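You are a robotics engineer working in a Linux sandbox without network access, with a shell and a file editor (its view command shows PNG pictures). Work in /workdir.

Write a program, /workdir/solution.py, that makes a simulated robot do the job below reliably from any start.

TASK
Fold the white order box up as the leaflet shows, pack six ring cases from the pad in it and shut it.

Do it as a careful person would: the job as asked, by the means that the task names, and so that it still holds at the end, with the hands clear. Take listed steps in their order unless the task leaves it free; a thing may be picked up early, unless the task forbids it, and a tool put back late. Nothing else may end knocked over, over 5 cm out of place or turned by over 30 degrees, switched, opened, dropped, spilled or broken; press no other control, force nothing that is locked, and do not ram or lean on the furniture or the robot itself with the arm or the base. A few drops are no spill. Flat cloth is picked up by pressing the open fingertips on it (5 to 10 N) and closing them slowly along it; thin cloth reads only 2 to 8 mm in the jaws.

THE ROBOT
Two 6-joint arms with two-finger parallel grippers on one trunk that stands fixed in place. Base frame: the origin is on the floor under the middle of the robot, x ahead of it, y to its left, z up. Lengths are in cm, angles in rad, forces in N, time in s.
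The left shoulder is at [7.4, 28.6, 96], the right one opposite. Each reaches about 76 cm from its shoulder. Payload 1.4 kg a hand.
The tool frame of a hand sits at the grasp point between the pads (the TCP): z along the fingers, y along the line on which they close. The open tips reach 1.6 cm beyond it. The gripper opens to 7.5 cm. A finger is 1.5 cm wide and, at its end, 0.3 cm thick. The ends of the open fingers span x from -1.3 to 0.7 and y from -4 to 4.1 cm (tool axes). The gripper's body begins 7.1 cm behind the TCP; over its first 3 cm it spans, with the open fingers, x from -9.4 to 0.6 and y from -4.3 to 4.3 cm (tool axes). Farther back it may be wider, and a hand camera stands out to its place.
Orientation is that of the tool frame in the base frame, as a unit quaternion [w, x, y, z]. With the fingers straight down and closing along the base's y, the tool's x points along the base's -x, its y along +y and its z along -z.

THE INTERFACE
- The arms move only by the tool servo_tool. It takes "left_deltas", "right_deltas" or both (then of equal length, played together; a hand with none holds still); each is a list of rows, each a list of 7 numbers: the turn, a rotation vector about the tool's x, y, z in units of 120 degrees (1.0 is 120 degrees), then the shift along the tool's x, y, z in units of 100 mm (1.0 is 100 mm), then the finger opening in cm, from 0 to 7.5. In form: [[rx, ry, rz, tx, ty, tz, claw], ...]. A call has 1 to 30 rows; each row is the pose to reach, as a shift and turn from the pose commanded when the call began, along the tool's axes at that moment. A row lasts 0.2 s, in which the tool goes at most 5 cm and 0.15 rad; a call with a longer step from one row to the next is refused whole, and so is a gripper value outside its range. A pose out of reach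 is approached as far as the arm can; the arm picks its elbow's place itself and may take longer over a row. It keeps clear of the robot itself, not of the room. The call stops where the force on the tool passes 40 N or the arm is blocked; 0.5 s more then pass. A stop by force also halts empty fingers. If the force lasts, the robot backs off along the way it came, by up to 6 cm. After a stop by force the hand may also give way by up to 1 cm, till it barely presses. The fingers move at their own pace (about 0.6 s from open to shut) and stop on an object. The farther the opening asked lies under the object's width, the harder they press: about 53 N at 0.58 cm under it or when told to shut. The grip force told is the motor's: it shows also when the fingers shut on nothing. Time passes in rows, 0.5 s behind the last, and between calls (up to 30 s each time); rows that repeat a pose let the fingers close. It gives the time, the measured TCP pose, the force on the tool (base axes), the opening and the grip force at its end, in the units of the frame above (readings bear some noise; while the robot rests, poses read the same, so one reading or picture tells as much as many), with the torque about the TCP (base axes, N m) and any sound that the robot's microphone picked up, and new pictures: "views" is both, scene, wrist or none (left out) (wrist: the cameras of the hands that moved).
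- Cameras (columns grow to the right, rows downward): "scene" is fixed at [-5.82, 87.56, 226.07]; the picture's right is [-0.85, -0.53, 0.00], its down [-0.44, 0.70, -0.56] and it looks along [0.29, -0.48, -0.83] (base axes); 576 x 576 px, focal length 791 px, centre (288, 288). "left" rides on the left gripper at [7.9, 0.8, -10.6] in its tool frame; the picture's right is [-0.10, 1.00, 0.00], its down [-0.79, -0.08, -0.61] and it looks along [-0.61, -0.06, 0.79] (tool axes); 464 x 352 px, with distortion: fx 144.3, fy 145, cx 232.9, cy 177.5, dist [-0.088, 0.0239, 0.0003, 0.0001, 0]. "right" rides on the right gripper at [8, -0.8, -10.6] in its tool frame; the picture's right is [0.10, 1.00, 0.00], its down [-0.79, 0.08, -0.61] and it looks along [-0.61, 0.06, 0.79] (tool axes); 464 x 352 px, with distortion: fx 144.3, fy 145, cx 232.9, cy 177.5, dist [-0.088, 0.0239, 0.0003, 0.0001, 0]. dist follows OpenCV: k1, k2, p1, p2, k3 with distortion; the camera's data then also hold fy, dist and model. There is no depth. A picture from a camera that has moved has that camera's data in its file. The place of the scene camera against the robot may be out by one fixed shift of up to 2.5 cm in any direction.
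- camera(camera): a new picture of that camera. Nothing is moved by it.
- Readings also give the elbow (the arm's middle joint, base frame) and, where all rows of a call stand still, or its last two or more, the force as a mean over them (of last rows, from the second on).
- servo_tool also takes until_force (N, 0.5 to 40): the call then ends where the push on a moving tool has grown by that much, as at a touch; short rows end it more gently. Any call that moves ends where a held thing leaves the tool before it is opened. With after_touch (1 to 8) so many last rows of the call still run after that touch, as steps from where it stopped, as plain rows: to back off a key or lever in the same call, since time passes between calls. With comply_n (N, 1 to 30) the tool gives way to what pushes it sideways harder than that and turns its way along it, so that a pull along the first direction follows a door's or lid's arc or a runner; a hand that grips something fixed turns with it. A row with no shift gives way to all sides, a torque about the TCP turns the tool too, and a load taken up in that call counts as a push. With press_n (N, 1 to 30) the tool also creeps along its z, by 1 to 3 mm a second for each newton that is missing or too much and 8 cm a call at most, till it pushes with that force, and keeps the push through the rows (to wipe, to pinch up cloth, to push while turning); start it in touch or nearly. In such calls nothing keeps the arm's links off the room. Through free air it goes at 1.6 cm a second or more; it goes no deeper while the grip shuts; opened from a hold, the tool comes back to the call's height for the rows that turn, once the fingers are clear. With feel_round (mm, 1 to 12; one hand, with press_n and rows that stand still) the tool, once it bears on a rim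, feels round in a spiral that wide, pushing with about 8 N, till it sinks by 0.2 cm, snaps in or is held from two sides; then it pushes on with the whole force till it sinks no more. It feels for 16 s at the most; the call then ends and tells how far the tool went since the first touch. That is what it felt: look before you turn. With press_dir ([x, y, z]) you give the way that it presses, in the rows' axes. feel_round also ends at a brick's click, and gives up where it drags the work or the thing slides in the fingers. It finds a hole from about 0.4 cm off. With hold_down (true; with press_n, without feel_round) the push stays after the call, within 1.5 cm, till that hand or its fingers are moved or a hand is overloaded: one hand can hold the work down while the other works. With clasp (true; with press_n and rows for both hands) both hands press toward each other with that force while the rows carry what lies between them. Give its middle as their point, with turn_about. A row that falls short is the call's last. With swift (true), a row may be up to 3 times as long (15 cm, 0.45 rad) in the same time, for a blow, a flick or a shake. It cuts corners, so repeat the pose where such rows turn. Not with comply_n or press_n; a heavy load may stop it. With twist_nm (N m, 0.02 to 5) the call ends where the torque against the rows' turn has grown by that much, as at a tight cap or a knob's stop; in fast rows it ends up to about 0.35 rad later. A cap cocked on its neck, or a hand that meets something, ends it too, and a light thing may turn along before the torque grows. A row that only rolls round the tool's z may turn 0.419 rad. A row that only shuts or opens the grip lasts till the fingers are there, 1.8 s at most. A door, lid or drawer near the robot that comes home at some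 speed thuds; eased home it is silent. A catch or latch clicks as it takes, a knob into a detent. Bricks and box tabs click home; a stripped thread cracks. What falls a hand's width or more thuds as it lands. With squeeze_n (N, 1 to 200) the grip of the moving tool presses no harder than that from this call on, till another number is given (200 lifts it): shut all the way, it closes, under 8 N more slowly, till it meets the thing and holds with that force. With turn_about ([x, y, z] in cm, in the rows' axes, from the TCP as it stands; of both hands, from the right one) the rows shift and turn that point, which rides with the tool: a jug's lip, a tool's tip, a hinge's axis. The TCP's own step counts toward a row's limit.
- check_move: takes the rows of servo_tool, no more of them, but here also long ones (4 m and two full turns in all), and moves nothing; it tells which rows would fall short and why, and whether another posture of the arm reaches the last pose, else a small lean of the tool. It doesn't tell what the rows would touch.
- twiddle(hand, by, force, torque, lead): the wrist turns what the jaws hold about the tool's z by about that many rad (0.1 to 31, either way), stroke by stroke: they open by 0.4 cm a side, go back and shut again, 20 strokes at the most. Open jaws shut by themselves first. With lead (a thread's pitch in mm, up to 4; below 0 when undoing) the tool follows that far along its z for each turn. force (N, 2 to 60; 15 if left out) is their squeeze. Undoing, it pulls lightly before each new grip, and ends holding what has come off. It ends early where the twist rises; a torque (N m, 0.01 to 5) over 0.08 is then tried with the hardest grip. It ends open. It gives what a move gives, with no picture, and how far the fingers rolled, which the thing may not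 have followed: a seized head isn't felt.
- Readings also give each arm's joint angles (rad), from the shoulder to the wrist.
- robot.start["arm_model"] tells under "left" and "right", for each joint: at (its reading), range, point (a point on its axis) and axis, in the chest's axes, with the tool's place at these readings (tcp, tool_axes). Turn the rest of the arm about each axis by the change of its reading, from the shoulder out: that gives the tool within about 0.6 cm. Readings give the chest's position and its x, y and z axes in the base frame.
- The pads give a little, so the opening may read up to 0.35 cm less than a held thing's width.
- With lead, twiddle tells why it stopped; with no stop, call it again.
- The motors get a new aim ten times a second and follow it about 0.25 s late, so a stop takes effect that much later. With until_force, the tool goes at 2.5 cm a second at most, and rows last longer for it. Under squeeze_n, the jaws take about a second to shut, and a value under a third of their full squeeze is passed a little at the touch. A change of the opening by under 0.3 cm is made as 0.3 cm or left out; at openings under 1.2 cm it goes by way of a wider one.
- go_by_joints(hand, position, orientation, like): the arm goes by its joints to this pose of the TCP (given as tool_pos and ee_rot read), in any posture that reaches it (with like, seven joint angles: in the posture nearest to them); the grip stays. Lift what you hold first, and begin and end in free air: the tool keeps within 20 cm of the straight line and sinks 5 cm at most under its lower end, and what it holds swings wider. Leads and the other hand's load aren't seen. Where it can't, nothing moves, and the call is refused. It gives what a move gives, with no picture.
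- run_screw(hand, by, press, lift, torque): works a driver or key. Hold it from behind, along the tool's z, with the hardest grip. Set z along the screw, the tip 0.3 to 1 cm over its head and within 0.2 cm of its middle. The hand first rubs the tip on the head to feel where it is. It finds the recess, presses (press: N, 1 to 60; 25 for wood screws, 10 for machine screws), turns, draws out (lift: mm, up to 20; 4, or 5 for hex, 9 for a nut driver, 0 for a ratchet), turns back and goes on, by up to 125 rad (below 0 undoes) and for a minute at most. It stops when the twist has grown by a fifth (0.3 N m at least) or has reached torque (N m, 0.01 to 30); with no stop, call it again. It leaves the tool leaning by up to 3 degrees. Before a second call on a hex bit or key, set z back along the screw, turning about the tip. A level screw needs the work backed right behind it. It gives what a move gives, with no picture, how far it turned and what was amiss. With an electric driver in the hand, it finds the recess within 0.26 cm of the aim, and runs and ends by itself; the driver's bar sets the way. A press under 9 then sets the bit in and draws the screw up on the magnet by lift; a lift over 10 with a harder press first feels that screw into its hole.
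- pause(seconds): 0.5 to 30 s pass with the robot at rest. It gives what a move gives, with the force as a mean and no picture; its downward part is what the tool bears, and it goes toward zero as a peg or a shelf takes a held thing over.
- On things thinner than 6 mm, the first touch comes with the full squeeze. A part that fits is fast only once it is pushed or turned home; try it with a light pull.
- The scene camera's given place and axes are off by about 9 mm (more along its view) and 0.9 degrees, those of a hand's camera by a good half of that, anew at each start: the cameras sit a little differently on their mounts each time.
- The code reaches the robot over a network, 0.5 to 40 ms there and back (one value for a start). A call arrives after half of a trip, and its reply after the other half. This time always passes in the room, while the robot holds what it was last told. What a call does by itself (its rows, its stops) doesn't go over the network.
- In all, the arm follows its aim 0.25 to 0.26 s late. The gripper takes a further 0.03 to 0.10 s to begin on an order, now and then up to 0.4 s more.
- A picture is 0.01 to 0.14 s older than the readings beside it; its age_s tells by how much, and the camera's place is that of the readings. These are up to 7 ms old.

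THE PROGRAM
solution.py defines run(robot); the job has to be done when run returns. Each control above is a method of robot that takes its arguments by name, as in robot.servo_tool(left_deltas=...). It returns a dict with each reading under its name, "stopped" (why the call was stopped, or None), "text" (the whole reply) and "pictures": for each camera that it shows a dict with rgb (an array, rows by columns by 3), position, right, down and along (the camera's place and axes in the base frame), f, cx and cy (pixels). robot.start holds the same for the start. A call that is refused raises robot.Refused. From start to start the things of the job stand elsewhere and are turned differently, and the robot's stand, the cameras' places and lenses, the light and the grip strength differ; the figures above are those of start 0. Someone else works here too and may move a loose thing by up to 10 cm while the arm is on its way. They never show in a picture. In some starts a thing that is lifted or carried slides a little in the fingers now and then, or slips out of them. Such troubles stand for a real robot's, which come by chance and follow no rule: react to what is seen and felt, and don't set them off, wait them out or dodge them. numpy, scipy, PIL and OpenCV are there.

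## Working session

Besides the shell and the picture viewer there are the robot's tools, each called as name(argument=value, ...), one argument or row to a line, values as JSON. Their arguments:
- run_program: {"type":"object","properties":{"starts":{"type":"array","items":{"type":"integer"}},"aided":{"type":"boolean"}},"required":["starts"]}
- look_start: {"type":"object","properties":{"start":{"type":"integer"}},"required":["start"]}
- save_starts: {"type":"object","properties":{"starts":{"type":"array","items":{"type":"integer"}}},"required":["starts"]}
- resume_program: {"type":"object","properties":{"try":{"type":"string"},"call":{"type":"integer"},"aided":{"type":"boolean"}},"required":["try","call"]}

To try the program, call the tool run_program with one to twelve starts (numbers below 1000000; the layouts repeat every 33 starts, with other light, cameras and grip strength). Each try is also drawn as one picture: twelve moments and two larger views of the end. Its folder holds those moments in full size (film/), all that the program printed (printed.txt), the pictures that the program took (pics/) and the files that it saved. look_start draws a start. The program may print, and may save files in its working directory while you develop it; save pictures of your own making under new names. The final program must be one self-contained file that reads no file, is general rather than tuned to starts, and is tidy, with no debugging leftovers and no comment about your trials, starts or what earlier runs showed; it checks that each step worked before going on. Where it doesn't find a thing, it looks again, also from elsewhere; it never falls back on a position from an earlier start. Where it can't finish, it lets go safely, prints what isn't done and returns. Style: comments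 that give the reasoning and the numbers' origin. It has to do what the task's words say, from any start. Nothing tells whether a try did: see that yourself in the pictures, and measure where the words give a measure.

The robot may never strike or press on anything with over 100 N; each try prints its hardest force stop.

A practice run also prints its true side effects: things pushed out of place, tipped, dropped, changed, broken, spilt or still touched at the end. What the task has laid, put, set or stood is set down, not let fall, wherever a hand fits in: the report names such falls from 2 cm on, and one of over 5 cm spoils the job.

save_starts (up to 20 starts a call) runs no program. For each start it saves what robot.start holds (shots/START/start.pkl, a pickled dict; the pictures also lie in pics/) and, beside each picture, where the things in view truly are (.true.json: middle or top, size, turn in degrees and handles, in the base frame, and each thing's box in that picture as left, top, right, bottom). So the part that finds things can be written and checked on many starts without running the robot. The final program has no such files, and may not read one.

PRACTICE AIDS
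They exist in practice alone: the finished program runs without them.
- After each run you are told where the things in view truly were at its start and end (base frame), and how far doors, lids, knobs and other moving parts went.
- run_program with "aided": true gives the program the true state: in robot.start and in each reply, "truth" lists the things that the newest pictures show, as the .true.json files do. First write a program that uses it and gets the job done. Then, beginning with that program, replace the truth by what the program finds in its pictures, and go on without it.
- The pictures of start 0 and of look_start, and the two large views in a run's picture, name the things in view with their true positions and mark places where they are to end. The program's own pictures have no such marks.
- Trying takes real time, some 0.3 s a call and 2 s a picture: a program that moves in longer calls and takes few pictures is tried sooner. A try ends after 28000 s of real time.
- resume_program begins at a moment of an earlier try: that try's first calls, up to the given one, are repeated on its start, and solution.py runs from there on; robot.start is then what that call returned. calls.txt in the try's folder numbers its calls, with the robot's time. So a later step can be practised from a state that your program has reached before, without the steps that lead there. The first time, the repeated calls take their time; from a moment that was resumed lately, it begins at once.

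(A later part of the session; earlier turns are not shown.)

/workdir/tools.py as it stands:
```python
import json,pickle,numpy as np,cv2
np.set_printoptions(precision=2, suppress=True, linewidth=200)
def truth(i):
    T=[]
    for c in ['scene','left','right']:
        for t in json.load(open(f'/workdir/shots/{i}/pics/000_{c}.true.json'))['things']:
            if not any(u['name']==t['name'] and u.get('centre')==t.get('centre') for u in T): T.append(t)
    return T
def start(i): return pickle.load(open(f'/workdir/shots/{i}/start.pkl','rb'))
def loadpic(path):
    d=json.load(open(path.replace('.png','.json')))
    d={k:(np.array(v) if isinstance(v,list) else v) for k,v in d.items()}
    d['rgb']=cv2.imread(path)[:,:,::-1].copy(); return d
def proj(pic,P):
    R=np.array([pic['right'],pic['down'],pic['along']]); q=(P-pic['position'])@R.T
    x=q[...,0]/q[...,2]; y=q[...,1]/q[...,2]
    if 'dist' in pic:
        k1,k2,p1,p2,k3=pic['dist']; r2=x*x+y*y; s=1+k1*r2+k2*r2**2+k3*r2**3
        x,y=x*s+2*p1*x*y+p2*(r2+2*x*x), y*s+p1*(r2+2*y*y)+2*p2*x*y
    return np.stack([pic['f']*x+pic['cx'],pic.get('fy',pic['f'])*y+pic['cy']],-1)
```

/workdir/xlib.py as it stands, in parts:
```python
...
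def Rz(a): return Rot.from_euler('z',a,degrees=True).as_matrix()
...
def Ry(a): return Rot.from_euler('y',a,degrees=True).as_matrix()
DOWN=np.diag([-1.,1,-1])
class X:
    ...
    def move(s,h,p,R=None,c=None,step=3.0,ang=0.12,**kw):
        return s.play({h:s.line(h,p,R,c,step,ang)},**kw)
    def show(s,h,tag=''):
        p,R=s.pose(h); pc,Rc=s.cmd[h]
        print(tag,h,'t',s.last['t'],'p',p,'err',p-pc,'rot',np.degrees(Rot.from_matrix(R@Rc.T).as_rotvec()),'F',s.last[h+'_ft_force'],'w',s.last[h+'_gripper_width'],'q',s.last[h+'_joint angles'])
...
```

run_program(
  starts=[11],
  aided=true,
)

```text
start 11: the program ran to its end; ended at 31 s after 29 calls; force stops 0; side effects: none; picture: runs/004_start11/film.png
truly, at the start (base frame, cm): white order box middle [46.7, 11.7, 75.1], turned 11.0 degrees; ring case middle [47.0, -24.7, 76.9], turned -17.0 degrees; white order box inside top [46.6, 11.8, 75.3], turned 11.0 degrees; ring case middle [44.4, -32.8, 76.9], turned -22.0 degrees; ring case middle [49.6, -16.6, 76.9], turned -14.0 degrees; ring case middle [42.0, -14.2, 76.9], turned -21.0 degrees; ring case middle [36.8, -30.4, 76.9], turned -15.0 degrees; ring case middle [39.4, -22.3, 76.9], turned -13.0 degrees; white order box left front ear middle [36.4, -1.3, 75.1], turned to -0.0 degrees (shut 90.0, open 0.0); white order box left side middle [34.3, 9.2, 75.1], turned to 0.0 degrees (shut 90.0, open 0.0); white order box left back ear middle [32.2, 19.6, 75.1], turned to 0.0 degrees (shut 90.0, open 0.0); white order box front wall middle [48.7, 1.3, 75.1], turned to -0.0 degrees (shut 90.0, open 0.0); white order box wall top middle [49.3, -1.5, 75.1], turned to 0.0 degrees (shut 90.0, open 0.0); white order box inner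 wall middle [49.8, -4.2, 75.1], turned to 0.0 degrees (shut 90.0, open 0.0); pad middle [43.2, -23.5, 75.3], turned -18.0 degrees; white order box back wall middle [44.6, 22.1, 75.1], turned to -0.0 degrees (shut 90.0, open 0.0)
truly, at the end (base frame, cm): white order box middle [46.7, 11.7, 75.1], turned 11.0 degrees; ring case middle [47.0, -24.7, 76.9], turned -17.0 degrees; white order box inside top [46.6, 11.8, 75.3], turned 11.0 degrees; ring case middle [44.4, -32.8, 76.9], turned -22.0 degrees; ring case middle [49.6, -16.6, 76.9], turned -14.0 degrees; ring case middle [42.0, -14.2, 76.9], turned -21.0 degrees; ring case middle [39.4, -22.3, 76.9], turned -13.0 degrees; white order box left side middle [34.3, 9.2, 75.2], turned to 0.0 degrees (shut 90.0, open 0.0); white order box back wall middle [44.6, 22.1, 75.2], turned to 0.0 degrees (shut 90.0, open 0.0); white order box front wall middle [48.7, 1.3, 75.2], turned to 0.0 degrees (shut 90.0, open 0.0); white order box left back ear middle [32.2, 19.6, 75.2], turned to 0.0 degrees (shut 90.0, open 0.0); white order box left front ear middle [36.4, -1.3, 75.2], turned to 0.0 degrees (shut 90.0, open 0.0); white order box wall top middle [49.3, -1.5, 75.2], turned to -0.0 degrees (shut 90.0, open 0.0); white order box inner wall middle [49.8, -4.2, 75.2], turned to -0.0 degrees (shut 90.0, open 0.0); white order box right side middle [59.0, 14.1, 75.2], turned to 0.0 degrees (shut 90.0, open 0.0); pad middle [43.2, -23.5, 75.3], turned -18.0 degrees
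truly, parts that move: white order box left front ear turns from 90 (shut) to 0 (open) degrees: -0 at the start, -0 to -0 on the way, 0 at the end; white order box left side turns from 90 (shut) to 0 (open) degrees: 0 at the start, 0 to 0 on the way, 0 at the end; white order box left back ear turns from 90 (shut) to 0 (open) degrees: 0 at the start, 0 to 0 on the way, 0 at the end; white order box front wall turns from 90 (shut) to 0 (open) degrees: -0 at the start, -0 to -0 on the way, 0 at the end; white order box wall top turns from 90 (shut) to 0 (open) degrees: 0 at the start, 0 to 0 on the way, -0 at the end; white order box inner wall turns from 90 (shut) to 0 (open) degrees: 0 at the start, 0 to 0 on the way, -0 at the end; white order box back wall turns from 90 (shut) to 0 (open) degrees: -0 at the start, -0 to -0 on the way, 0 at the end; white order box lid turns from 90 (shut) to 0 (open) degrees: -0 at the start, -0 to -0 on the way, -0 at the end
576, 0.625]
 left t 24.4 p [41.79 10.89 77.4 ] err [-0.    0.14  0.4 ] rot [ 0.15 -0.33  0.14] F [-0.6, 0.1, 0.3] w 0.0 q [0.429, 0.848, 0.0, 1.459, 0.831, 1.576, 0.623]
 left t 25.2 p [41.84 10.83 76.95] err [0.05 0.08 0.45] rot [ 0.14 -0.22  0.25] F [0.8, 0.8, 1.9] w 0.0 q [0.429, 0.859, 0.0, 1.459, 0.82, 1.576, 0.625]
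 left t 25.9 p [41.83 10.81 76.87] err [0.04 0.06 0.87] rot [ 0.14 -0.22  0.14] F [-0.4, 1.5, 4.9] w 0.0 q [0.431, 0.86, 0.0, 1.459, 0.819, 1.576, 0.625]
 left t 26.6 p [41.84 10.84 76.85] err [0.05 0.09 1.35] rot [ 0.14 -0.22  0.14] F [0.0, 0.5, 6.8] w 0.0 q [0.429, 0.86, 0.0, 1.459, 0.819, 1.576, 0.625]
 left t 27.3 p [41.81 10.77 76.83] err [0.02 0.02 1.83] rot [ 0.25 -0.21  0.14] F [-4.1, 2.2, 7.9] w 0.0 q [0.431, 0.864, 0.0, 1.456, 0.82, 1.576, 0.625]
 left t 29.0 p [41.6  11.04 80.76] err [-0.19  0.29 -0.24] rot [0.54 0.4  0.25] F [1.5, -0.9, -1.0] w 0.0 q [0.428, 0.794, 0.0, 1.414, 0.944, 1.576, 0.623]
STOP stopped in row 2 (left hand): the force on the tool changed by as much as was asked; the commanded pose now lies on the row's line, as far along as the tool got []
 left t 29.9 p [41.75 10.92 80.8 ] err [0. 0. 0.] rot [0. 0. 0.] F [-0.6, 1.2, 0.1] w 0.0 q [0.429, 0.796, 0.0, 1.408, 0.944, 1.576, 0.623]
t: 29.9
left_tool_pos: [41.75, 10.92, 80.8]
left_ee_rot: [-0.001, -0.097, 0.995, 0.003]
left_ft_force: [-0.6, 1.2, 0.1]
left_ft_torque: [-0.05, 0.0, -0.02]
left_gripper_width: 0.0
left_grasp_force: 42.2
left_joint angles: [0.429, 0.796, 0.0, 1.408, 0.944, 1.576, 0.623]
left_elbow: [25.01, 21.32, 114.51]
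right_tool_pos: [46.04, -11.06, 89.22]
right_ee_rot: [0.037, -0.57, 0.82, 0.023]
right_ft_force: [-0.6, -0.2, 0.0]
right_ft_torque: [-0.02, 0.01, 0.03]
right_gripper_width: 7.49
right_grasp_force: 0.1
right_joint angles: [0.487, 0.785, 0.0, 1.07, 1.216, 1.517, -0.724]
right_elbow: [24.31, -20.29, 114.72]
left joints allow a turn about the tool's z of: [2.793, -1.396]
chest position: [0.02, 0.01, 96.0]
chest axes: [[1.0, 0.0, 0.0], [0.0, 1.0, 0.0], [0.0, 0.0, 1.0]]
stopped in row 2 (left hand): the force on the tool changed by as much as was asked; the commanded pose now lies on the row's line, as far along as the tool got
 left t 30.6 p [41.89 10.87 80.74] err [ 0.14 -0.05 -0.06] rot [-0.31 -0.38  0.11] F [1.1, 0.0, -1.1] w 0.0 q [0.428, 0.794, 0.0, 1.412, 0.934, 1.573, 0.623]
 left t 31.3 p [41.89 10.75 80.91] err [ 0.1   0.   -0.09] rot [ 0.13 -0.1   0.14] F [-1.1, 0.9, 0.1] w 0.0 q [0.429, 0.796, 0.0, 1.405, 0.942, 1.573, 0.623]
```

```bash
cd /workdir; cut -c1-130 runs/004_start11/printed.txt | head -17; ls runs/004_start11/pics/*.png | xargs -n1 basename | tr '\n' ' '; cat > sheet.py <<'E'
import sys,cv2,numpy as np,glob,os
def sheet(files,cols=3,w=640,out='/workdir/tmp/a.png',crop=None):
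    ims=[]
    for f in files:
        im=cv2.imread(f) if isinstance(f,str) else f
        if crop: im=im[crop[1]:crop[3],crop[0]:crop[2]]
        im=cv2.resize(im,(w,int(im.shape[0]*w/im.shape[1])),interpolation=cv2.INTER_CUBIC if w>im.shape[1] else cv2.INTER_AREA)
        if isinstance(f,str): cv2.putText(im,os.path.basename(f)[:-4],(3,14),0,.5,(0,255,255),1)
        ims.append(im)
    rows=[]
    for i in range(0,len(ims),cols):
        r=ims[i:i+cols]; h=max(x.shape[0] for x in r)
        r=[np.pad(x,((0,h-x.shape[0]),(0,0),(0,0))) for x in r]+[np.zeros((h,w,3),np.uint8)]*(cols-len(r))
        rows.append(np.hstack(r))
    cv2.imwrite(out,np.vstack(rows))
if __name__=='__main__':
    run=sorted(glob.glob(f'/workdir/runs/{sys.argv[1]}*'))[-1]
    cols,w=int(sys.argv[2]),int(sys.argv[3]); a=sys.argv[4:]; crop=None
    if a[0].startswith('c='): crop=[int(v) for v in a[0][2:].split(',')]; a=a[1:]
    fs=[]
    for p in a: fs+=sorted(glob.glob(f'{run}/pics/{p}*.png'))
    sheet(fs,cols,w,crop=crop)
E
python3 sheet.py 004 3 620 001_left 002_left 003_left 004_right 006_right 008_right 010_right 012_right 009_left
```

```text
 left t 2.0 p [40.63 15.58 93.08] err [-0.21 -0.07  0.08] rot [ 0.35 -0.08 -0.09] F [-4.3, 1.9, -1.2] w 7.49 q [0.337, 0.562, 0.0,
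 left t 3.3 p [40.86 15.66 83.24] err [0.02 0.01 0.24] rot [ 0.04 -0.46 -0.09] F [0.5, 0.0, 0.5] w 7.49 q [0.333, 0.653, 0.0, 1.55
 left t 4.2 p [40.83 15.66 79.3 ] err [-0.01  0.01  0.3 ] rot [ 0.03 -0.34 -0.09] F [-0.1, -0.1, 1.1] w 7.49 q [0.333, 0.719, 0.0,
 right t 7.0 p [ 45.93 -11.22  89.09] err [-0.06 -0.37  0.09] rot [-0.42 -0.17 -0.63] F [-6.2, -3.4, -1.9] w 7.49 q [0.487, 0.784,
 left t 10.3 p [41.61 10.92 80.63] err [-0.18  0.17 -0.37] rot [0.45 0.37 0.28] F [-1.5, 1.0, -0.8] w 7.49 q [0.572, 0.775, 0.0, 1
 left t 11.7 p [41.55 10.92 80.74] err [-0.24  0.17 -0.26] rot [0.19 0.59 0.45] F [-0.2, 0.7, -0.3] w 0.0 q [0.571, 0.773, 0.0, 1.
 left t 15.3 p [41.69 10.7  80.71] err [-0.1  -0.05 -0.29] rot [ 0.08  0.35 -0.33] F [2.3, -1.6, 0.0] w 0.0 q [0.433, 0.801, 0.0, 
 left t 17.6 p [41.6  10.65 80.88] err [-0.19 -0.1  -0.12] rot [ 0.17  0.55 -0.38] F [1.9, -0.5, 0.3] w 0.0 q [0.389, 0.656, 0.0, 
 left t 20.2 p [51.72 12.71 81.48] err [0.11 0.06 0.48] rot [-0.44 -0.46  0.18] F [0.8, -0.5, -0.1] w 0.0 q [0.396, 0.761, 0.0, 1.
 left t 21.5 p [41.82 10.87 81.13] err [0.03 0.12 0.13] rot [ 0.19 -0.79  0.14] F [1.1, -0.3, -0.3] w 0.0 q [0.429, 0.777, 0.0, 1.
 left t 22.3 p [41.76 10.87 79.27] err [-0.03  0.12  0.27] rot [ 0.17 -0.56  0.02] F [0.1, 0.6, 0.3] w 0.0 q [0.431, 0.81, 0.0, 1.
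 left t 23.0 p [41.79 10.96 78.18] err [-0.    0.21  0.18] rot [ 0.27 -0.43  0.14] F [-1.0, 1.1, 0.7] w 0.0 q [0.429, 0.831, 0.0, 
 left t 23.7 p [41.75 10.87 77.79] err [-0.04  0.12  0.29] rot [ 0.15 -0.33  0.14] F [-0.3, 0.2, 0.3] w 0.0 q [0.429, 0.84, 0.0, 1
 left t 24.4 p [41.79 10.89 77.4 ] err [-0.    0.14  0.4 ] rot [ 0.15 -0.33  0.14] F [-0.6, 0.1, 0.3] w 0.0 q [0.429, 0.848, 0.0, 
 left t 25.2 p [41.84 10.83 76.95] err [0.05 0.08 0.45] rot [ 0.14 -0.22  0.25] F [0.8, 0.8, 1.9] w 0.0 q [0.429, 0.859, 0.0, 1.45
 left t 25.9 p [41.83 10.81 76.87] err [0.04 0.06 0.87] rot [ 0.14 -0.22  0.14] F [-0.4, 1.5, 4.9] w 0.0 q [0.431, 0.86, 0.0, 1.45
 left t 26.6 p [41.84 10.84 76.85] err [0.05 0.09 1.35] rot [ 0.14 -0.22  0.14] F [0.0, 0.5, 6.8] w 0.0 q [0.429, 0.86, 0.0, 1.459
000_left.png 000_right.png 000_scene.png 001_left.png 001_scene.png 002_left.png 003_left.png 004_right.png 004_scene.png 005_left.png 005_scene.png 006_right.png 007_left.png 007_scene.png 008_right.png 009_left.png 009_scene.png 010_right.png 011_left.png 011_scene.png 012_right.png 013_left.png 013_scene.png 014_right.png 015_left.png 025_left.png 025_scene.png 026_right.png 
```

View /workdir/tmp/a.png

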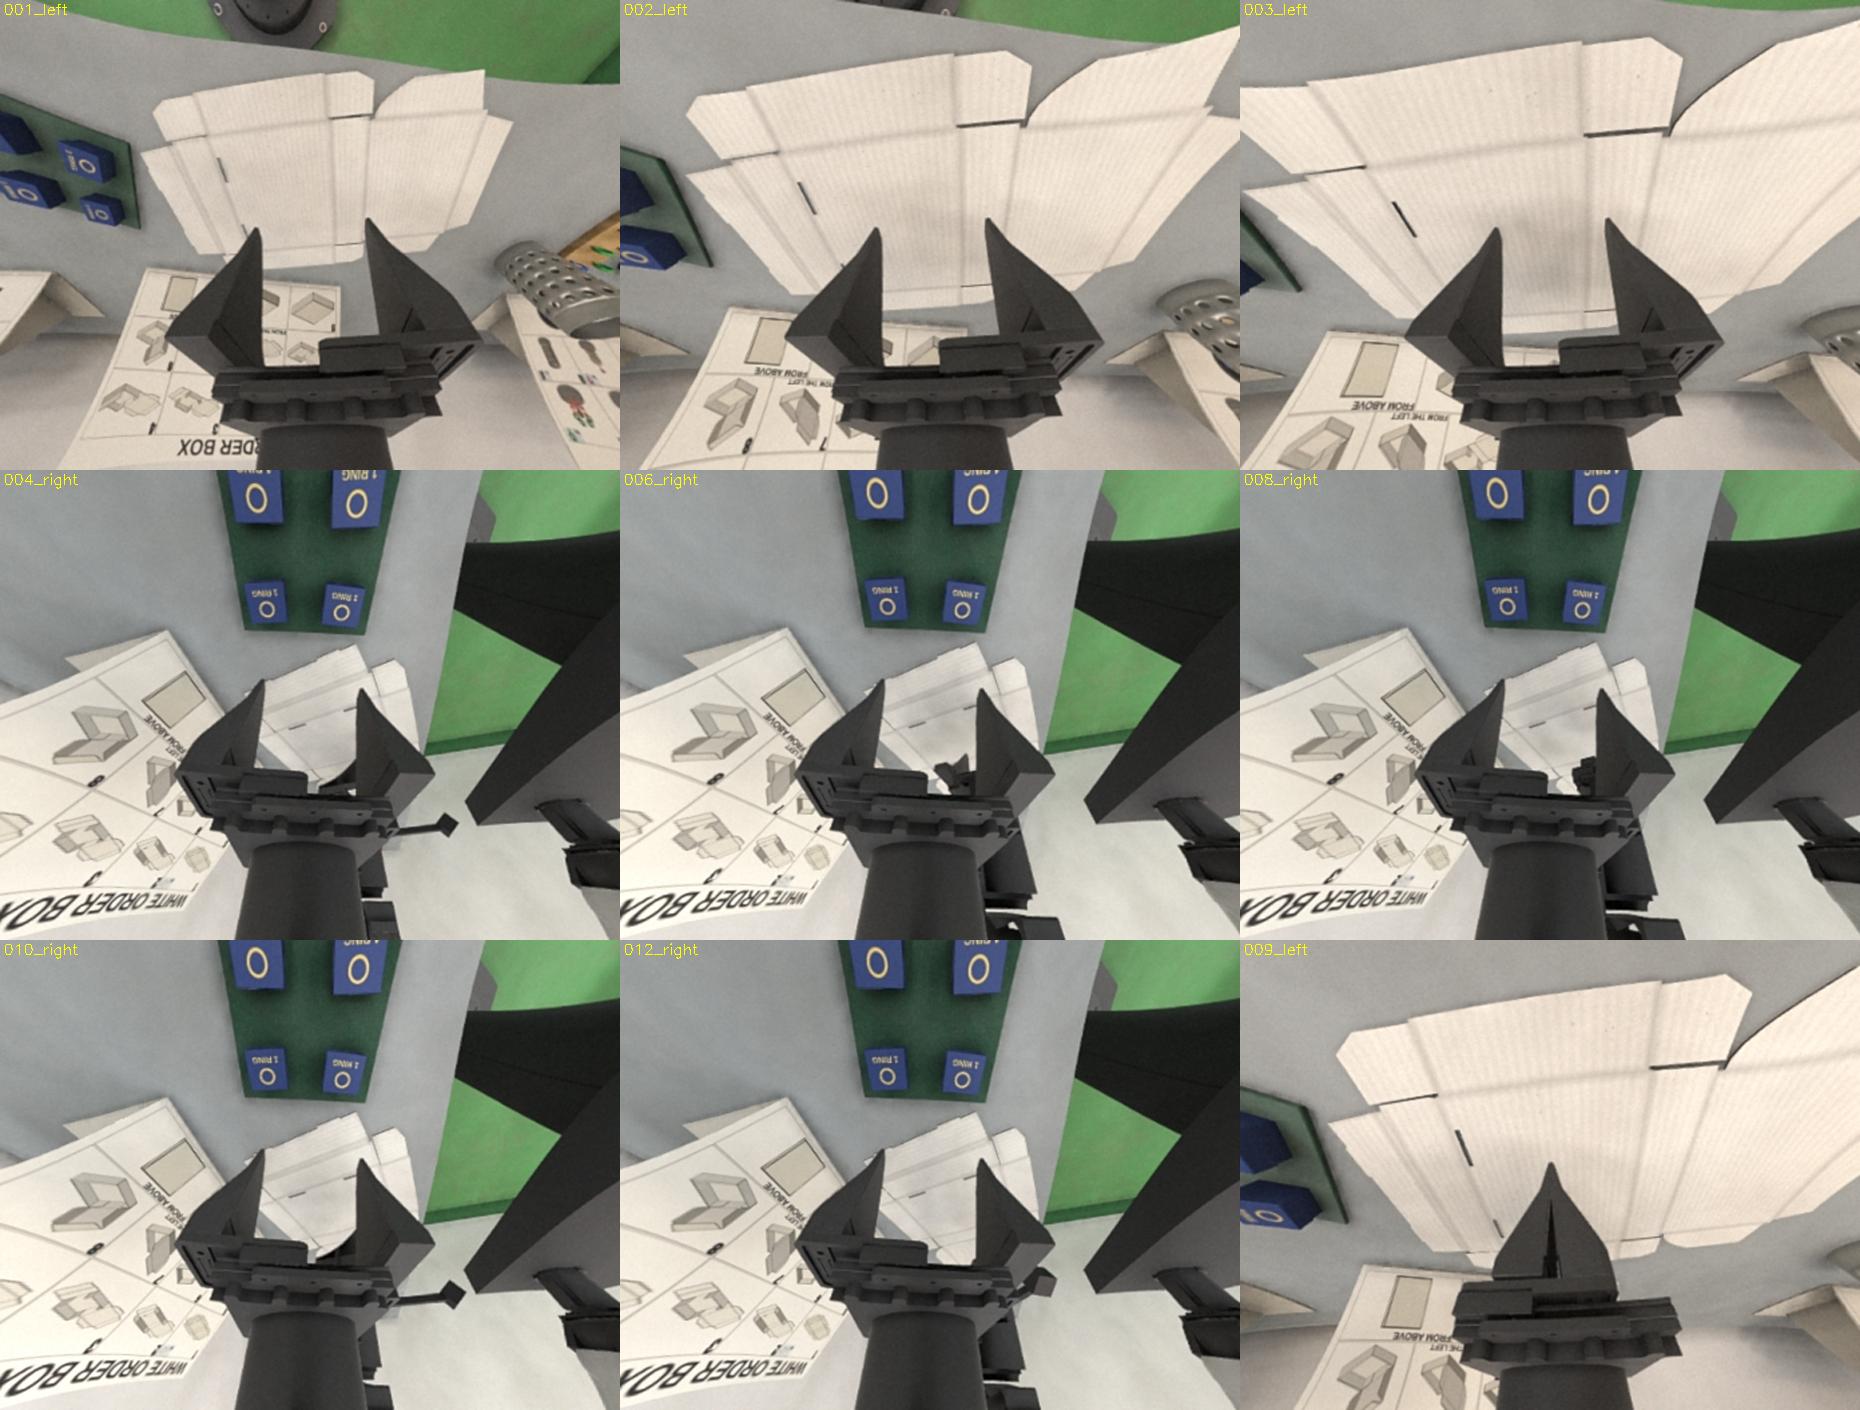

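```bash
cd /workdir; python3 sheet.py 004 3 600 c=130,130,430,430 004_scene 005_scene 007_scene 009_scene 011_scene 013_scene
```

```text
(no output)
```

View /workdir/tmp/a.png

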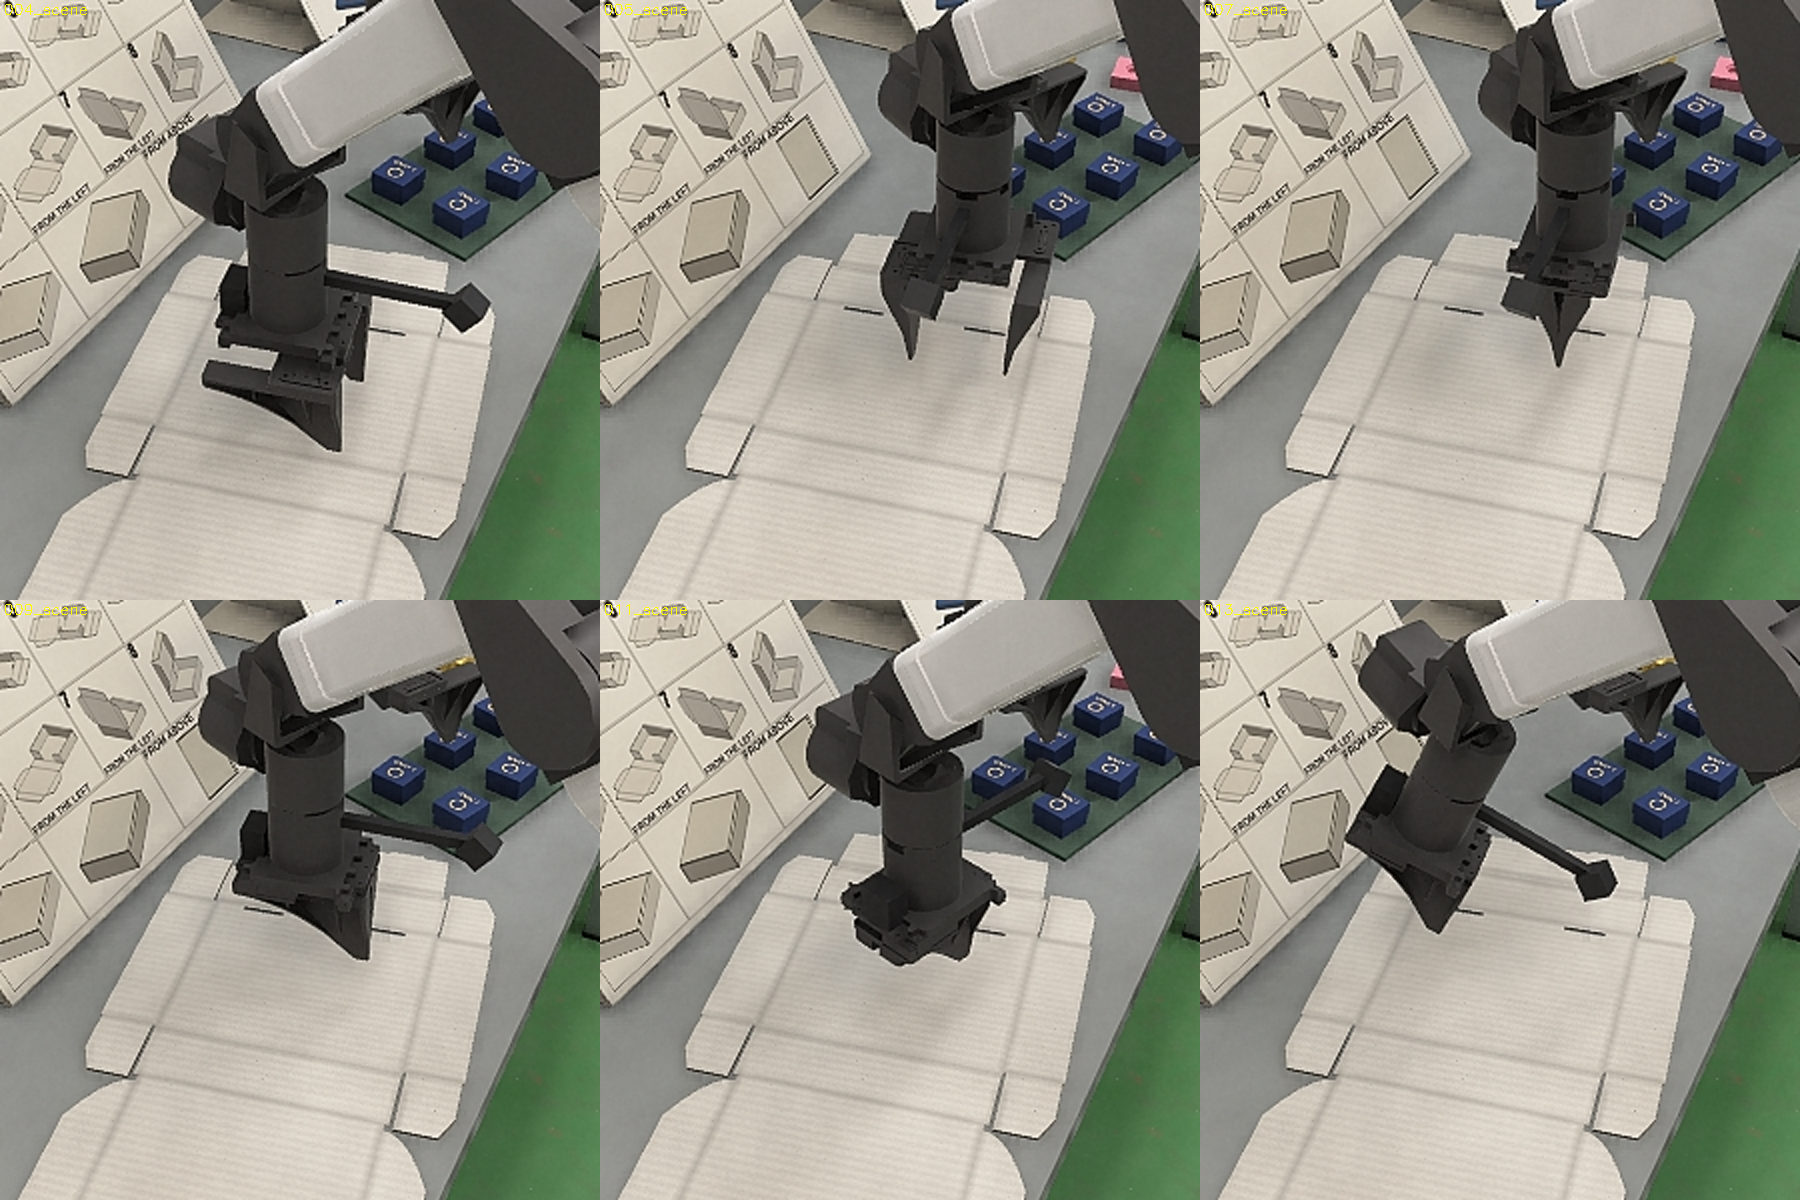

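```bash
cd /workdir
cat > vis.py <<'E'
import numpy as np, cv2
from scipy.spatial.transform import Rotation as Rot
TH=0.3
def _mirror(pts): return [(-x,y) for x,y in pts][::-1]
def _sym(pts): return list(pts)+_mirror(pts)
PANELS={}
def _add(name,parent,pivot,axis,poly): PANELS[name]=(parent,np.array([*pivot,TH/2]),np.array([*axis,0.]),np.array(poly,float))
_add('base',None,(0,0),(1,0),_sym([(10.15,-8.16),(10.15,8.16)]))
_add('front','base',(0,-8.16),(-1,0),_sym([(10.3,-13.05),(10.3,-8.16)]))
_add('top','front',(0,-13.05),(-1,0),_sym([(9.9,-13.75),(9.9,-13.05)]))
_add('inner','top',(0,-13.75),(-1,0),_sym([(3.85,-18.55),(3.95,-18.85),(7.2,-18.85),(7.3,-18.55),(9.6,-18.55),(9.9,-13.75)]))
_add('back','base',(0,8.16),(1,0),_sym([(10.2,8.16),(10.2,12.96)]))
_add('lid','back',(0,12.96),(1,0),_sym([(9.76,12.96),(9.76,28.35)]))
_add('flap','lid',(0,28.35),(1,0),_sym([(9.22,28.35),(8.1,32.35)]))
for _n,_s in (('R',1),('L',-1)):
    _m=(lambda p:p) if _s>0 else _mirror
    _add('side'+_n,'base',(10.15*_s,0),(0,-_s),_m([(10.15,-7.82),(15.08,-7.82),(15.08,7.82),(10.15,7.82)]))
    _add('earF'+_n,'side'+_n,(0,-7.82),(-1,0),_m([(10.55,-14.0),(13.95,-14.0),(14.9,-12.0),(14.9,-7.82),(10.55,-7.82)]))
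    _add('earB'+_n,'side'+_n,(0,7.82),(1,0),_m([(10.55,7.82),(14.9,7.82),(14.9,11.4),(13.95,13.35),(10.55,13.35)]))
    _add('wing'+_n,'lid',(9.76*_s,0),(0,-_s),_m([(9.76,13.6),(11.2,14.2),(12.2,15.3),(13.9,18.2),(13.9,26.0),(9.76,27.6)]))
def panel_poses(ang):
    T={}
    for n,(par,piv,ax,_) in PANELS.items():
        if par is None: T[n]=(np.eye(3),np.zeros(3)); continue
        R=Rot.from_rotvec(ax*np.radians(ang.get(n,0.))).as_matrix(); Rp,tp=T[par]
        T[n]=(Rp@R,Rp@(piv-R@piv)+tp)
    return T
def cam_project(pic,q):
    z=np.maximum(q[...,2],1e-3); x=q[...,0]/z; y=q[...,1]/z
    if 'dist' in pic:
        k1,k2,p1,p2,_=pic['dist']; r2=np.minimum(x*x+y*y,9); s=1+k1*r2+k2*r2*r2
        x,y=x*s+2*p1*x*y+p2*(r2+2*x*x), y*s+p1*(r2+2*y*y)+2*p2*x*y
    return np.stack([pic['f']*x+pic['cx'],pic.get('fy',pic['f'])*y+pic['cy']],-1)+PIXOFF
PIXOFF=-0.5
def cam_pose(pic):
    R=np.column_stack([pic['right'],pic['down'],pic['along']]); u,_,v=np.linalg.svd(R)
    return u@v,np.array(pic['position'],float)
def inside(poly,xy):
    x,y=xy[:,0:1],xy[:,1:2]; a=poly; b=np.roll(poly,-1,0)
    c=((a[:,1]>y)!=(b[:,1]>y))&(x<(b[:,0]-a[:,0])*(y-a[:,1])/(b[:,1]-a[:,1]+1e-12)+a[:,0])
    return c.sum(1)%2==1
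def outline(step=0.5):
    P=[];D=[]
    for n,(_,_,_,poly) in PANELS.items():
        for a,b in zip(poly,np.roll(poly,-1,0)):
            L=np.linalg.norm(b-a); d=(b-a)/L; nr=np.array([d[1],-d[0]]); k=int(L/step)
            if k==0: continue
            p=a+d*((np.arange(k)+.5)/k*L)[:,None]
            ok=np.ones(k,bool)
            for m,(_,_,_,po) in PANELS.items():
                for o in(.1,.6,1.2): ok&=~inside(po,p+o*nr)
            P+=list(p[ok]); D+=[nr]*ok.sum()
    return np.array(P),np.array(D)
def sample(g,uv):
    uv=uv.astype(np.float32); return cv2.remap(g,uv[...,0],uv[...,1],cv2.INTER_LINEAR,borderMode=cv2.BORDER_REPLICATE)
def fit_flat(pic,Rc,pc,ranges=(14,10,6,4,3,2,2),dbg=None):
    """camera pose (Rc,pc) in the box frame"""
    P,N=outline(); P=np.c_[P,np.full(len(P),TH)]; N=np.c_[N,np.zeros(len(N))]; Tn=np.cross(N,[0,0,1.])
    g=cv2.GaussianBlur(pic['rgb'].astype(np.float32)[:,:,[0,2]].mean(2),(0,0),0.7); H,W=g.shape
    hi=np.percentile(g,90)
    for rg in ranges:
        f=lambda R,p,X:cam_project(pic,(X-p)@R)
        Q=P.copy(); 
        uv=f(Rc,pc,Q); t=f(Rc,pc,Q+.05*Tn)-uv; t/=np.linalg.norm(t,axis=1)[:,None]+1e-9
        n=np.c_[t[:,1],-t[:,0]]; n*=np.sign(((f(Rc,pc,Q+.05*N)-uv)*n).sum(1))[:,None]
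        s=np.arange(-rg-1.5,rg+1.6,.25); pr=sample(g,uv[:,None]+n[:,None]*s[None,:,None])
        gr=pr[:,:-4]-pr[:,4:]; sc=s[2:-2]; k=np.argmax(gr[:,4:-4],1)+4; i=np.arange(len(k))
        a,b,c=gr[i,k-1],gr[i,k],gr[i,k+1]; off=sc[k]+.25*np.clip(.5*(a-c)/(a-2*b+c-1e-6),-1,1)
        ok=(((Q-pc)@Rc)[:,2]>2)&(uv[:,0]>3)&(uv[:,0]<W-4)&(uv[:,1]>3)&(uv[:,1]<H-4)&(b>.04*hi)&(pr.min(1)>.3*hi)
        tgt=uv+n*off[:,None]; x=np.zeros(6)
        def res(x): return ((f(Rc@Rot.from_rotvec(x[:3]).as_matrix(),pc+x[3:],Q[ok])-tgt[ok])*n[ok]).sum(1)
        for it in range(5):
            r=res(x); J=np.column_stack([(res(x+e*1e-4)-r)/1e-4 for e in np.eye(6)])
            w=1/(1+(r/max(.4,rg*.25/(1+it)))**2); x-=np.linalg.solve(J.T@(J*w[:,None])+np.diag([100]*3+[.1]*3),J.T@(w*r))
        r=res(x); Rc=Rc@Rot.from_rotvec(x[:3]).as_matrix(); pc=pc+x[3:]
    return Rc,pc,np.median(abs(r)),ok.sum(),(Q[ok],N[ok],r)
def draw(pic,Rc,pc,ang,s=2):
    im=cv2.resize(pic['rgb'][:,:,::-1],None,fx=s,fy=s,interpolation=cv2.INTER_CUBIC); T=panel_poses(ang)
    for n,(_,_,_,poly) in PANELS.items():
        for a,b in zip(poly,np.roll(poly,-1,0)):
            p=np.linspace(a,b,max(2,int(np.linalg.norm(b-a)*2))); q=((np.c_[p,np.full(len(p),TH)]@T[n][0].T+T[n][1])-pc)@Rc
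            for u in cam_project(pic,q[q[:,2]>1]):
                if abs(u).max()<2000: cv2.circle(im,tuple(np.round((u+.5)*s-.5).astype(int)),1,(0,0,255),-1)
    return im
E
cat > t1.py <<'E'
from tools import *; from vis import *; from xlib import Rz; from sheet import sheet
import glob
B=Rz(11); o=np.array([46.7,11.7,75]); ims=[]
for f in sorted(glob.glob('runs/004_start11/pics/*left.png'))+['runs/004_start11/pics/004_right.png']:
    pic=loadpic(f); R,p=cam_pose(pic); R0,p0=B.T@R,B.T@(p-o)
    R1,p1,e,n,_=fit_flat(pic,R0,p0)
    side=1 if 'left' in f else -1
    c=np.array([7.9,.8*side,-10.6]); M=np.array([[-.1*side,1,0],[-.79,-.08*side,-.61],[-.61,-.06*side,.79]])
    tip=M@(np.array([0,0,1.6])-c)
    print(f[-12:],'%.2f'%e,n,'dcam',p1-p0,'rot',np.degrees(Rot.from_matrix(R1@R0.T).as_rotvec()),'rot cam',np.degrees(Rot.from_matrix(R0.T@R1).as_rotvec()),'tip',p1+R1@tip,'dtip',p1+R1@tip-p0-R0@tip)
    ims.append(draw(pic,R1,p1,{}))
sheet([ims[1],ims[3],ims[4],ims[-2]],2,800)
E
python3 t1.py
```

```text
000_left.png 0.17 273 dcam [ 0.06 -0.06 -1.33] rot [ 1.24 -0.18 -0.28] rot cam [0.18 0.8  0.98] tip [-20.95  -6.01  18.35] dtip [ 0.08  0.16 -1.35]
001_left.png 0.20 271 dcam [ 0.15 -0.19 -1.02] rot [ 0.56  0.34 -0.3 ] rot cam [0.39 0.23 0.56] tip [-5.24  4.93 15.53] dtip [ 0.08 -0.11 -1.08]
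002_left.png 0.19 241 dcam [ 0.25 -0.12 -0.95] rot [ 0.63  0.48 -0.31] rot cam [0.54 0.26 0.6 ] tip [-4.91  5.03  5.75] dtip [ 0.15 -0.03 -1.03]
003_left.png 0.16 196 dcam [ 0.27 -0.02 -0.94] rot [ 0.6   0.5  -0.33] rot cam [0.56 0.23 0.6 ] tip [-4.96  5.12  1.78] dtip [ 0.16  0.06 -1.01]
005_left.png 0.15 120 dcam [ 0.21  0.12 -1.07] rot [ 0.56 -0.01  0.02] rot cam [ 0.56 -0.02 -0.04] tip [-5.06  0.5   2.98] dtip [ 0.22  0.24 -1.14]
007_left.png 0.12 129 dcam [ 0.31  0.11 -1.05] rot [ 0.63  0.17 -0.24] rot cam [ 0.61 -0.32  0.05] tip [-5.09  0.53  3.12] dtip [ 0.24  0.24 -1.14]
009_left.png 0.17 212 dcam [ 0.24 -0.12 -1.02] rot [ 0.86  0.58 -0.5 ] rot cam [0.66 0.33 0.88] tip [-5.11  0.05  3.14] dtip [ 0.11 -0.   -1.11]
011_left.png 0.18 177 dcam [ 0.23 -0.08 -1.13] rot [ 0.58  0.73 -0.44] rot cam [-0.05  0.47  0.92] tip [-5.19  0.01  3.27] dtip [ 0.13  0.01 -1.12]
013_left.png 0.17 126 dcam [ 0.63  0.19 -0.92] rot [ 0.54  0.8  -0.56] rot cam [ 0.82 -0.31  0.69] tip [6.19 0.23 4.03] dtip [ 0.51  0.15 -1.1 ]
015_left.png 0.18 216 dcam [ 0.4   0.04 -1.01] rot [ 0.83  0.54 -0.16] rot cam [0.61 0.5  0.6 ] tip [-4.74  0.4   3.54] dtip [ 0.28  0.19 -1.09]
025_left.png 0.18 173 dcam [ 0.34 -0.02 -0.92] rot [ 0.85  0.47 -0.2 ] rot cam [0.55 0.51 0.65] tip [-4.79  0.3  -0.63] dtip [ 0.23  0.13 -0.99]
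04_right.png 0.14 134 dcam [-0.51 -0.75  0.58] rot [ 0.14 -0.5  -0.73] rot cam [-0.34 -0.79  0.28] tip [ -5.46 -23.03  13.29] dtip [-0.31 -0.78  0.64]
```

View /workdir/tmp/a.png

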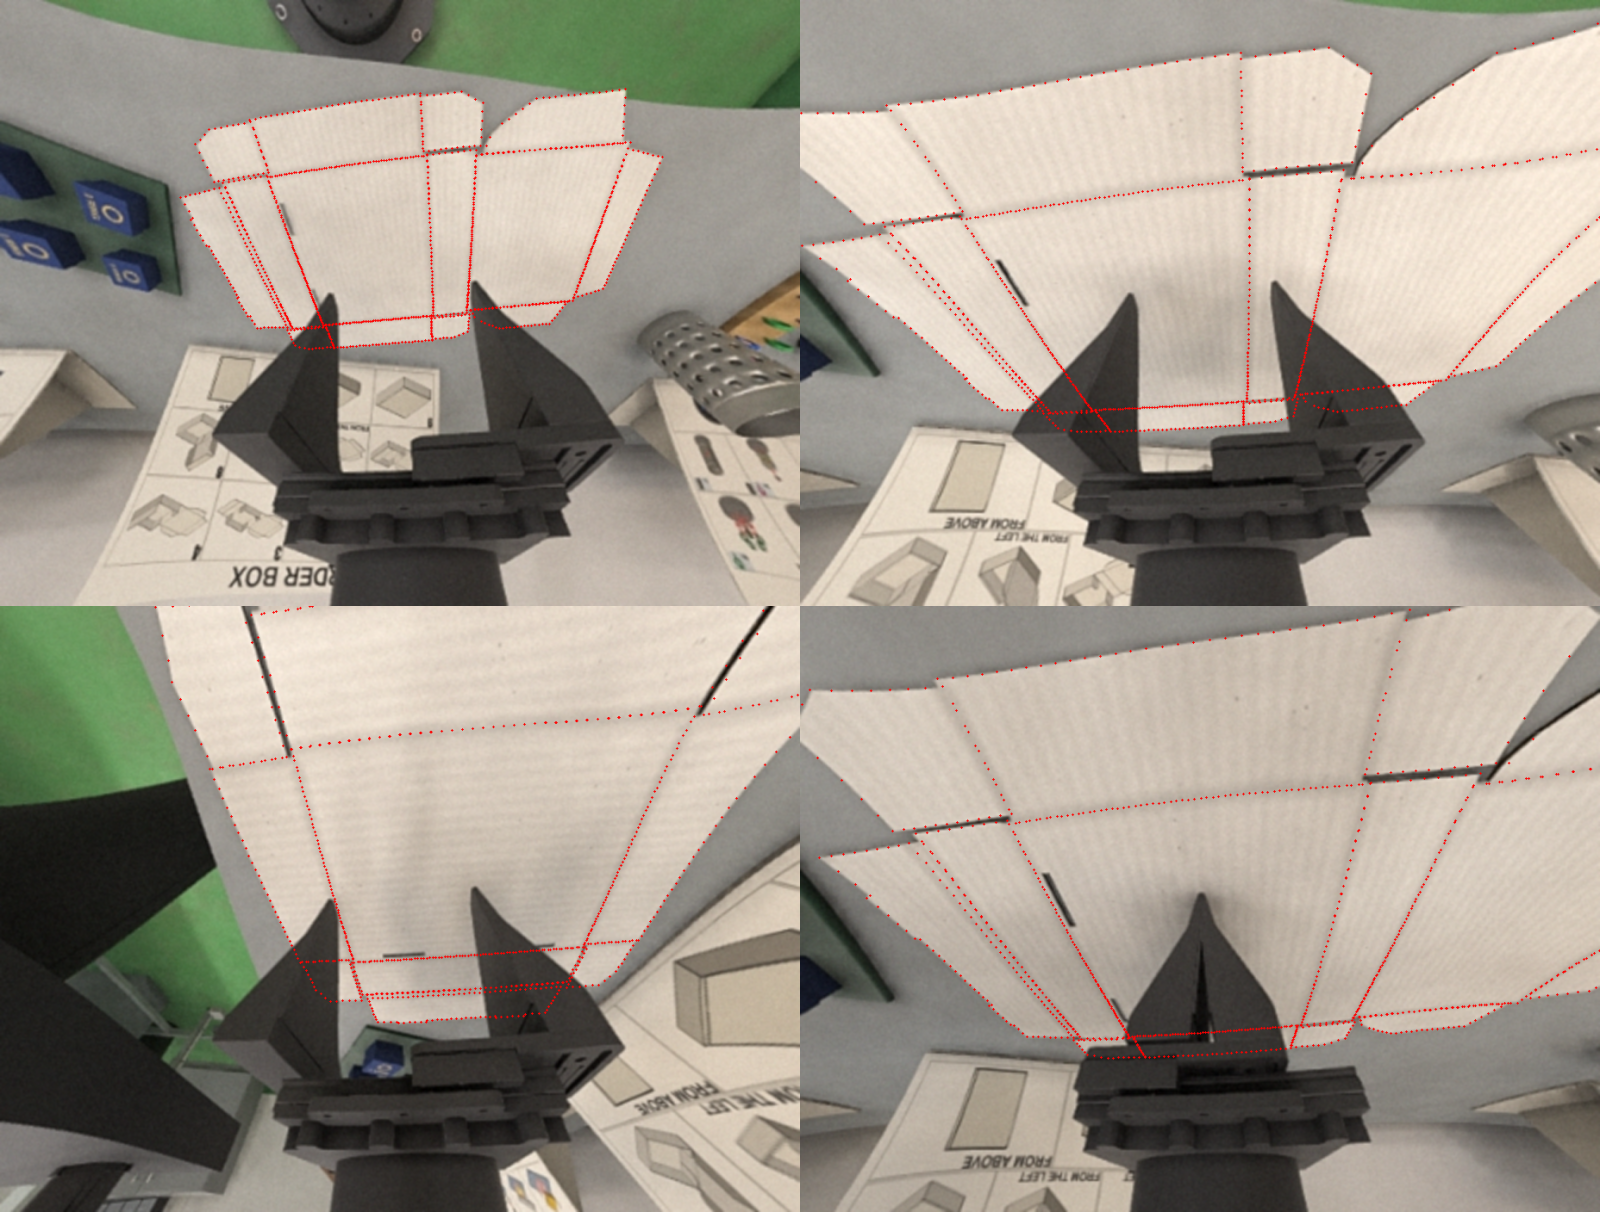

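```bash
cd /workdir
cat >> xlib.py <<'E'
def tr(r,tag=''):
    T=r.get('truth',[]); s=''
    for t in T:
        n=t['name']
        if n=='white order box': s=f"box {t['centre']} yaw {t['yaw']} tilt {t['tilt']} "+s
        elif 'now' in t: s+=' %s=%.0f'%(''.join(w[0].upper()+w[1:2] for w in n.split()[3:]),t['now'])
    print('   ',tag,s)
def tipose(tip,R,s=0,w=0,x=-0.3):
    return np.asarray(tip,float)-R@np.array([x,s*w/2,1.6])
def boxframe(r):
    b=[t for t in r['truth'] if t['name']=='white order box'][0]
    B=Rz(b['yaw']); o=np.array(b['centre'][:2]+[75.])
    return B,o
E
cat > exp3.py <<'E'
def run(robot):
    x=X(robot); B,o=boxframe(robot.start)
    W=lambda *p:o+B@np.array(p,float)
    h='left'
    def P(tipx,z,al,w):
        R=B@Ry(al)@Rz(-90)@DOWN
        return (tipose(W(tipx,0,z),R,1,w),R,w)
    def go(*a,**k):
        p,R,w=P(*a); r=x.move(h,p,R,w,**k); x.show(h,str(a)); print('    g',r[h+'_grasp_force']); tr(r); return r
    go(-8.4,4,-3,7.5,views='both')
    go(-8.4,1,-3,7.5)
    go(-8.4,-1.5,-3,7.5,views='both')
    go(-8.4,-1.5,-3,6.8,squeeze_n=15)
    go(-8.4,-1.5,-3,6.4,views='both')
    d=1.75
    for th in (10,20,30,40,50):
        ex,ez=d+4.9*np.cos(np.radians(th)),4.9*np.sin(np.radians(th))
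        al=np.degrees(np.arctan2(ez,ex))-3; w=np.hypot(ex,ez)-0.4
        go(-8.4,-1.5,al,w,views='both' if th in(20,50) else 'none')
    go(-8.4,-1.5,al,7.5,views='both')
    go(-8.4,5,0,7.5,views='both')
    tr(robot.pause(seconds=5))
E
cat xlib.py exp3.py > solution.py
```

```text
(no output)
```

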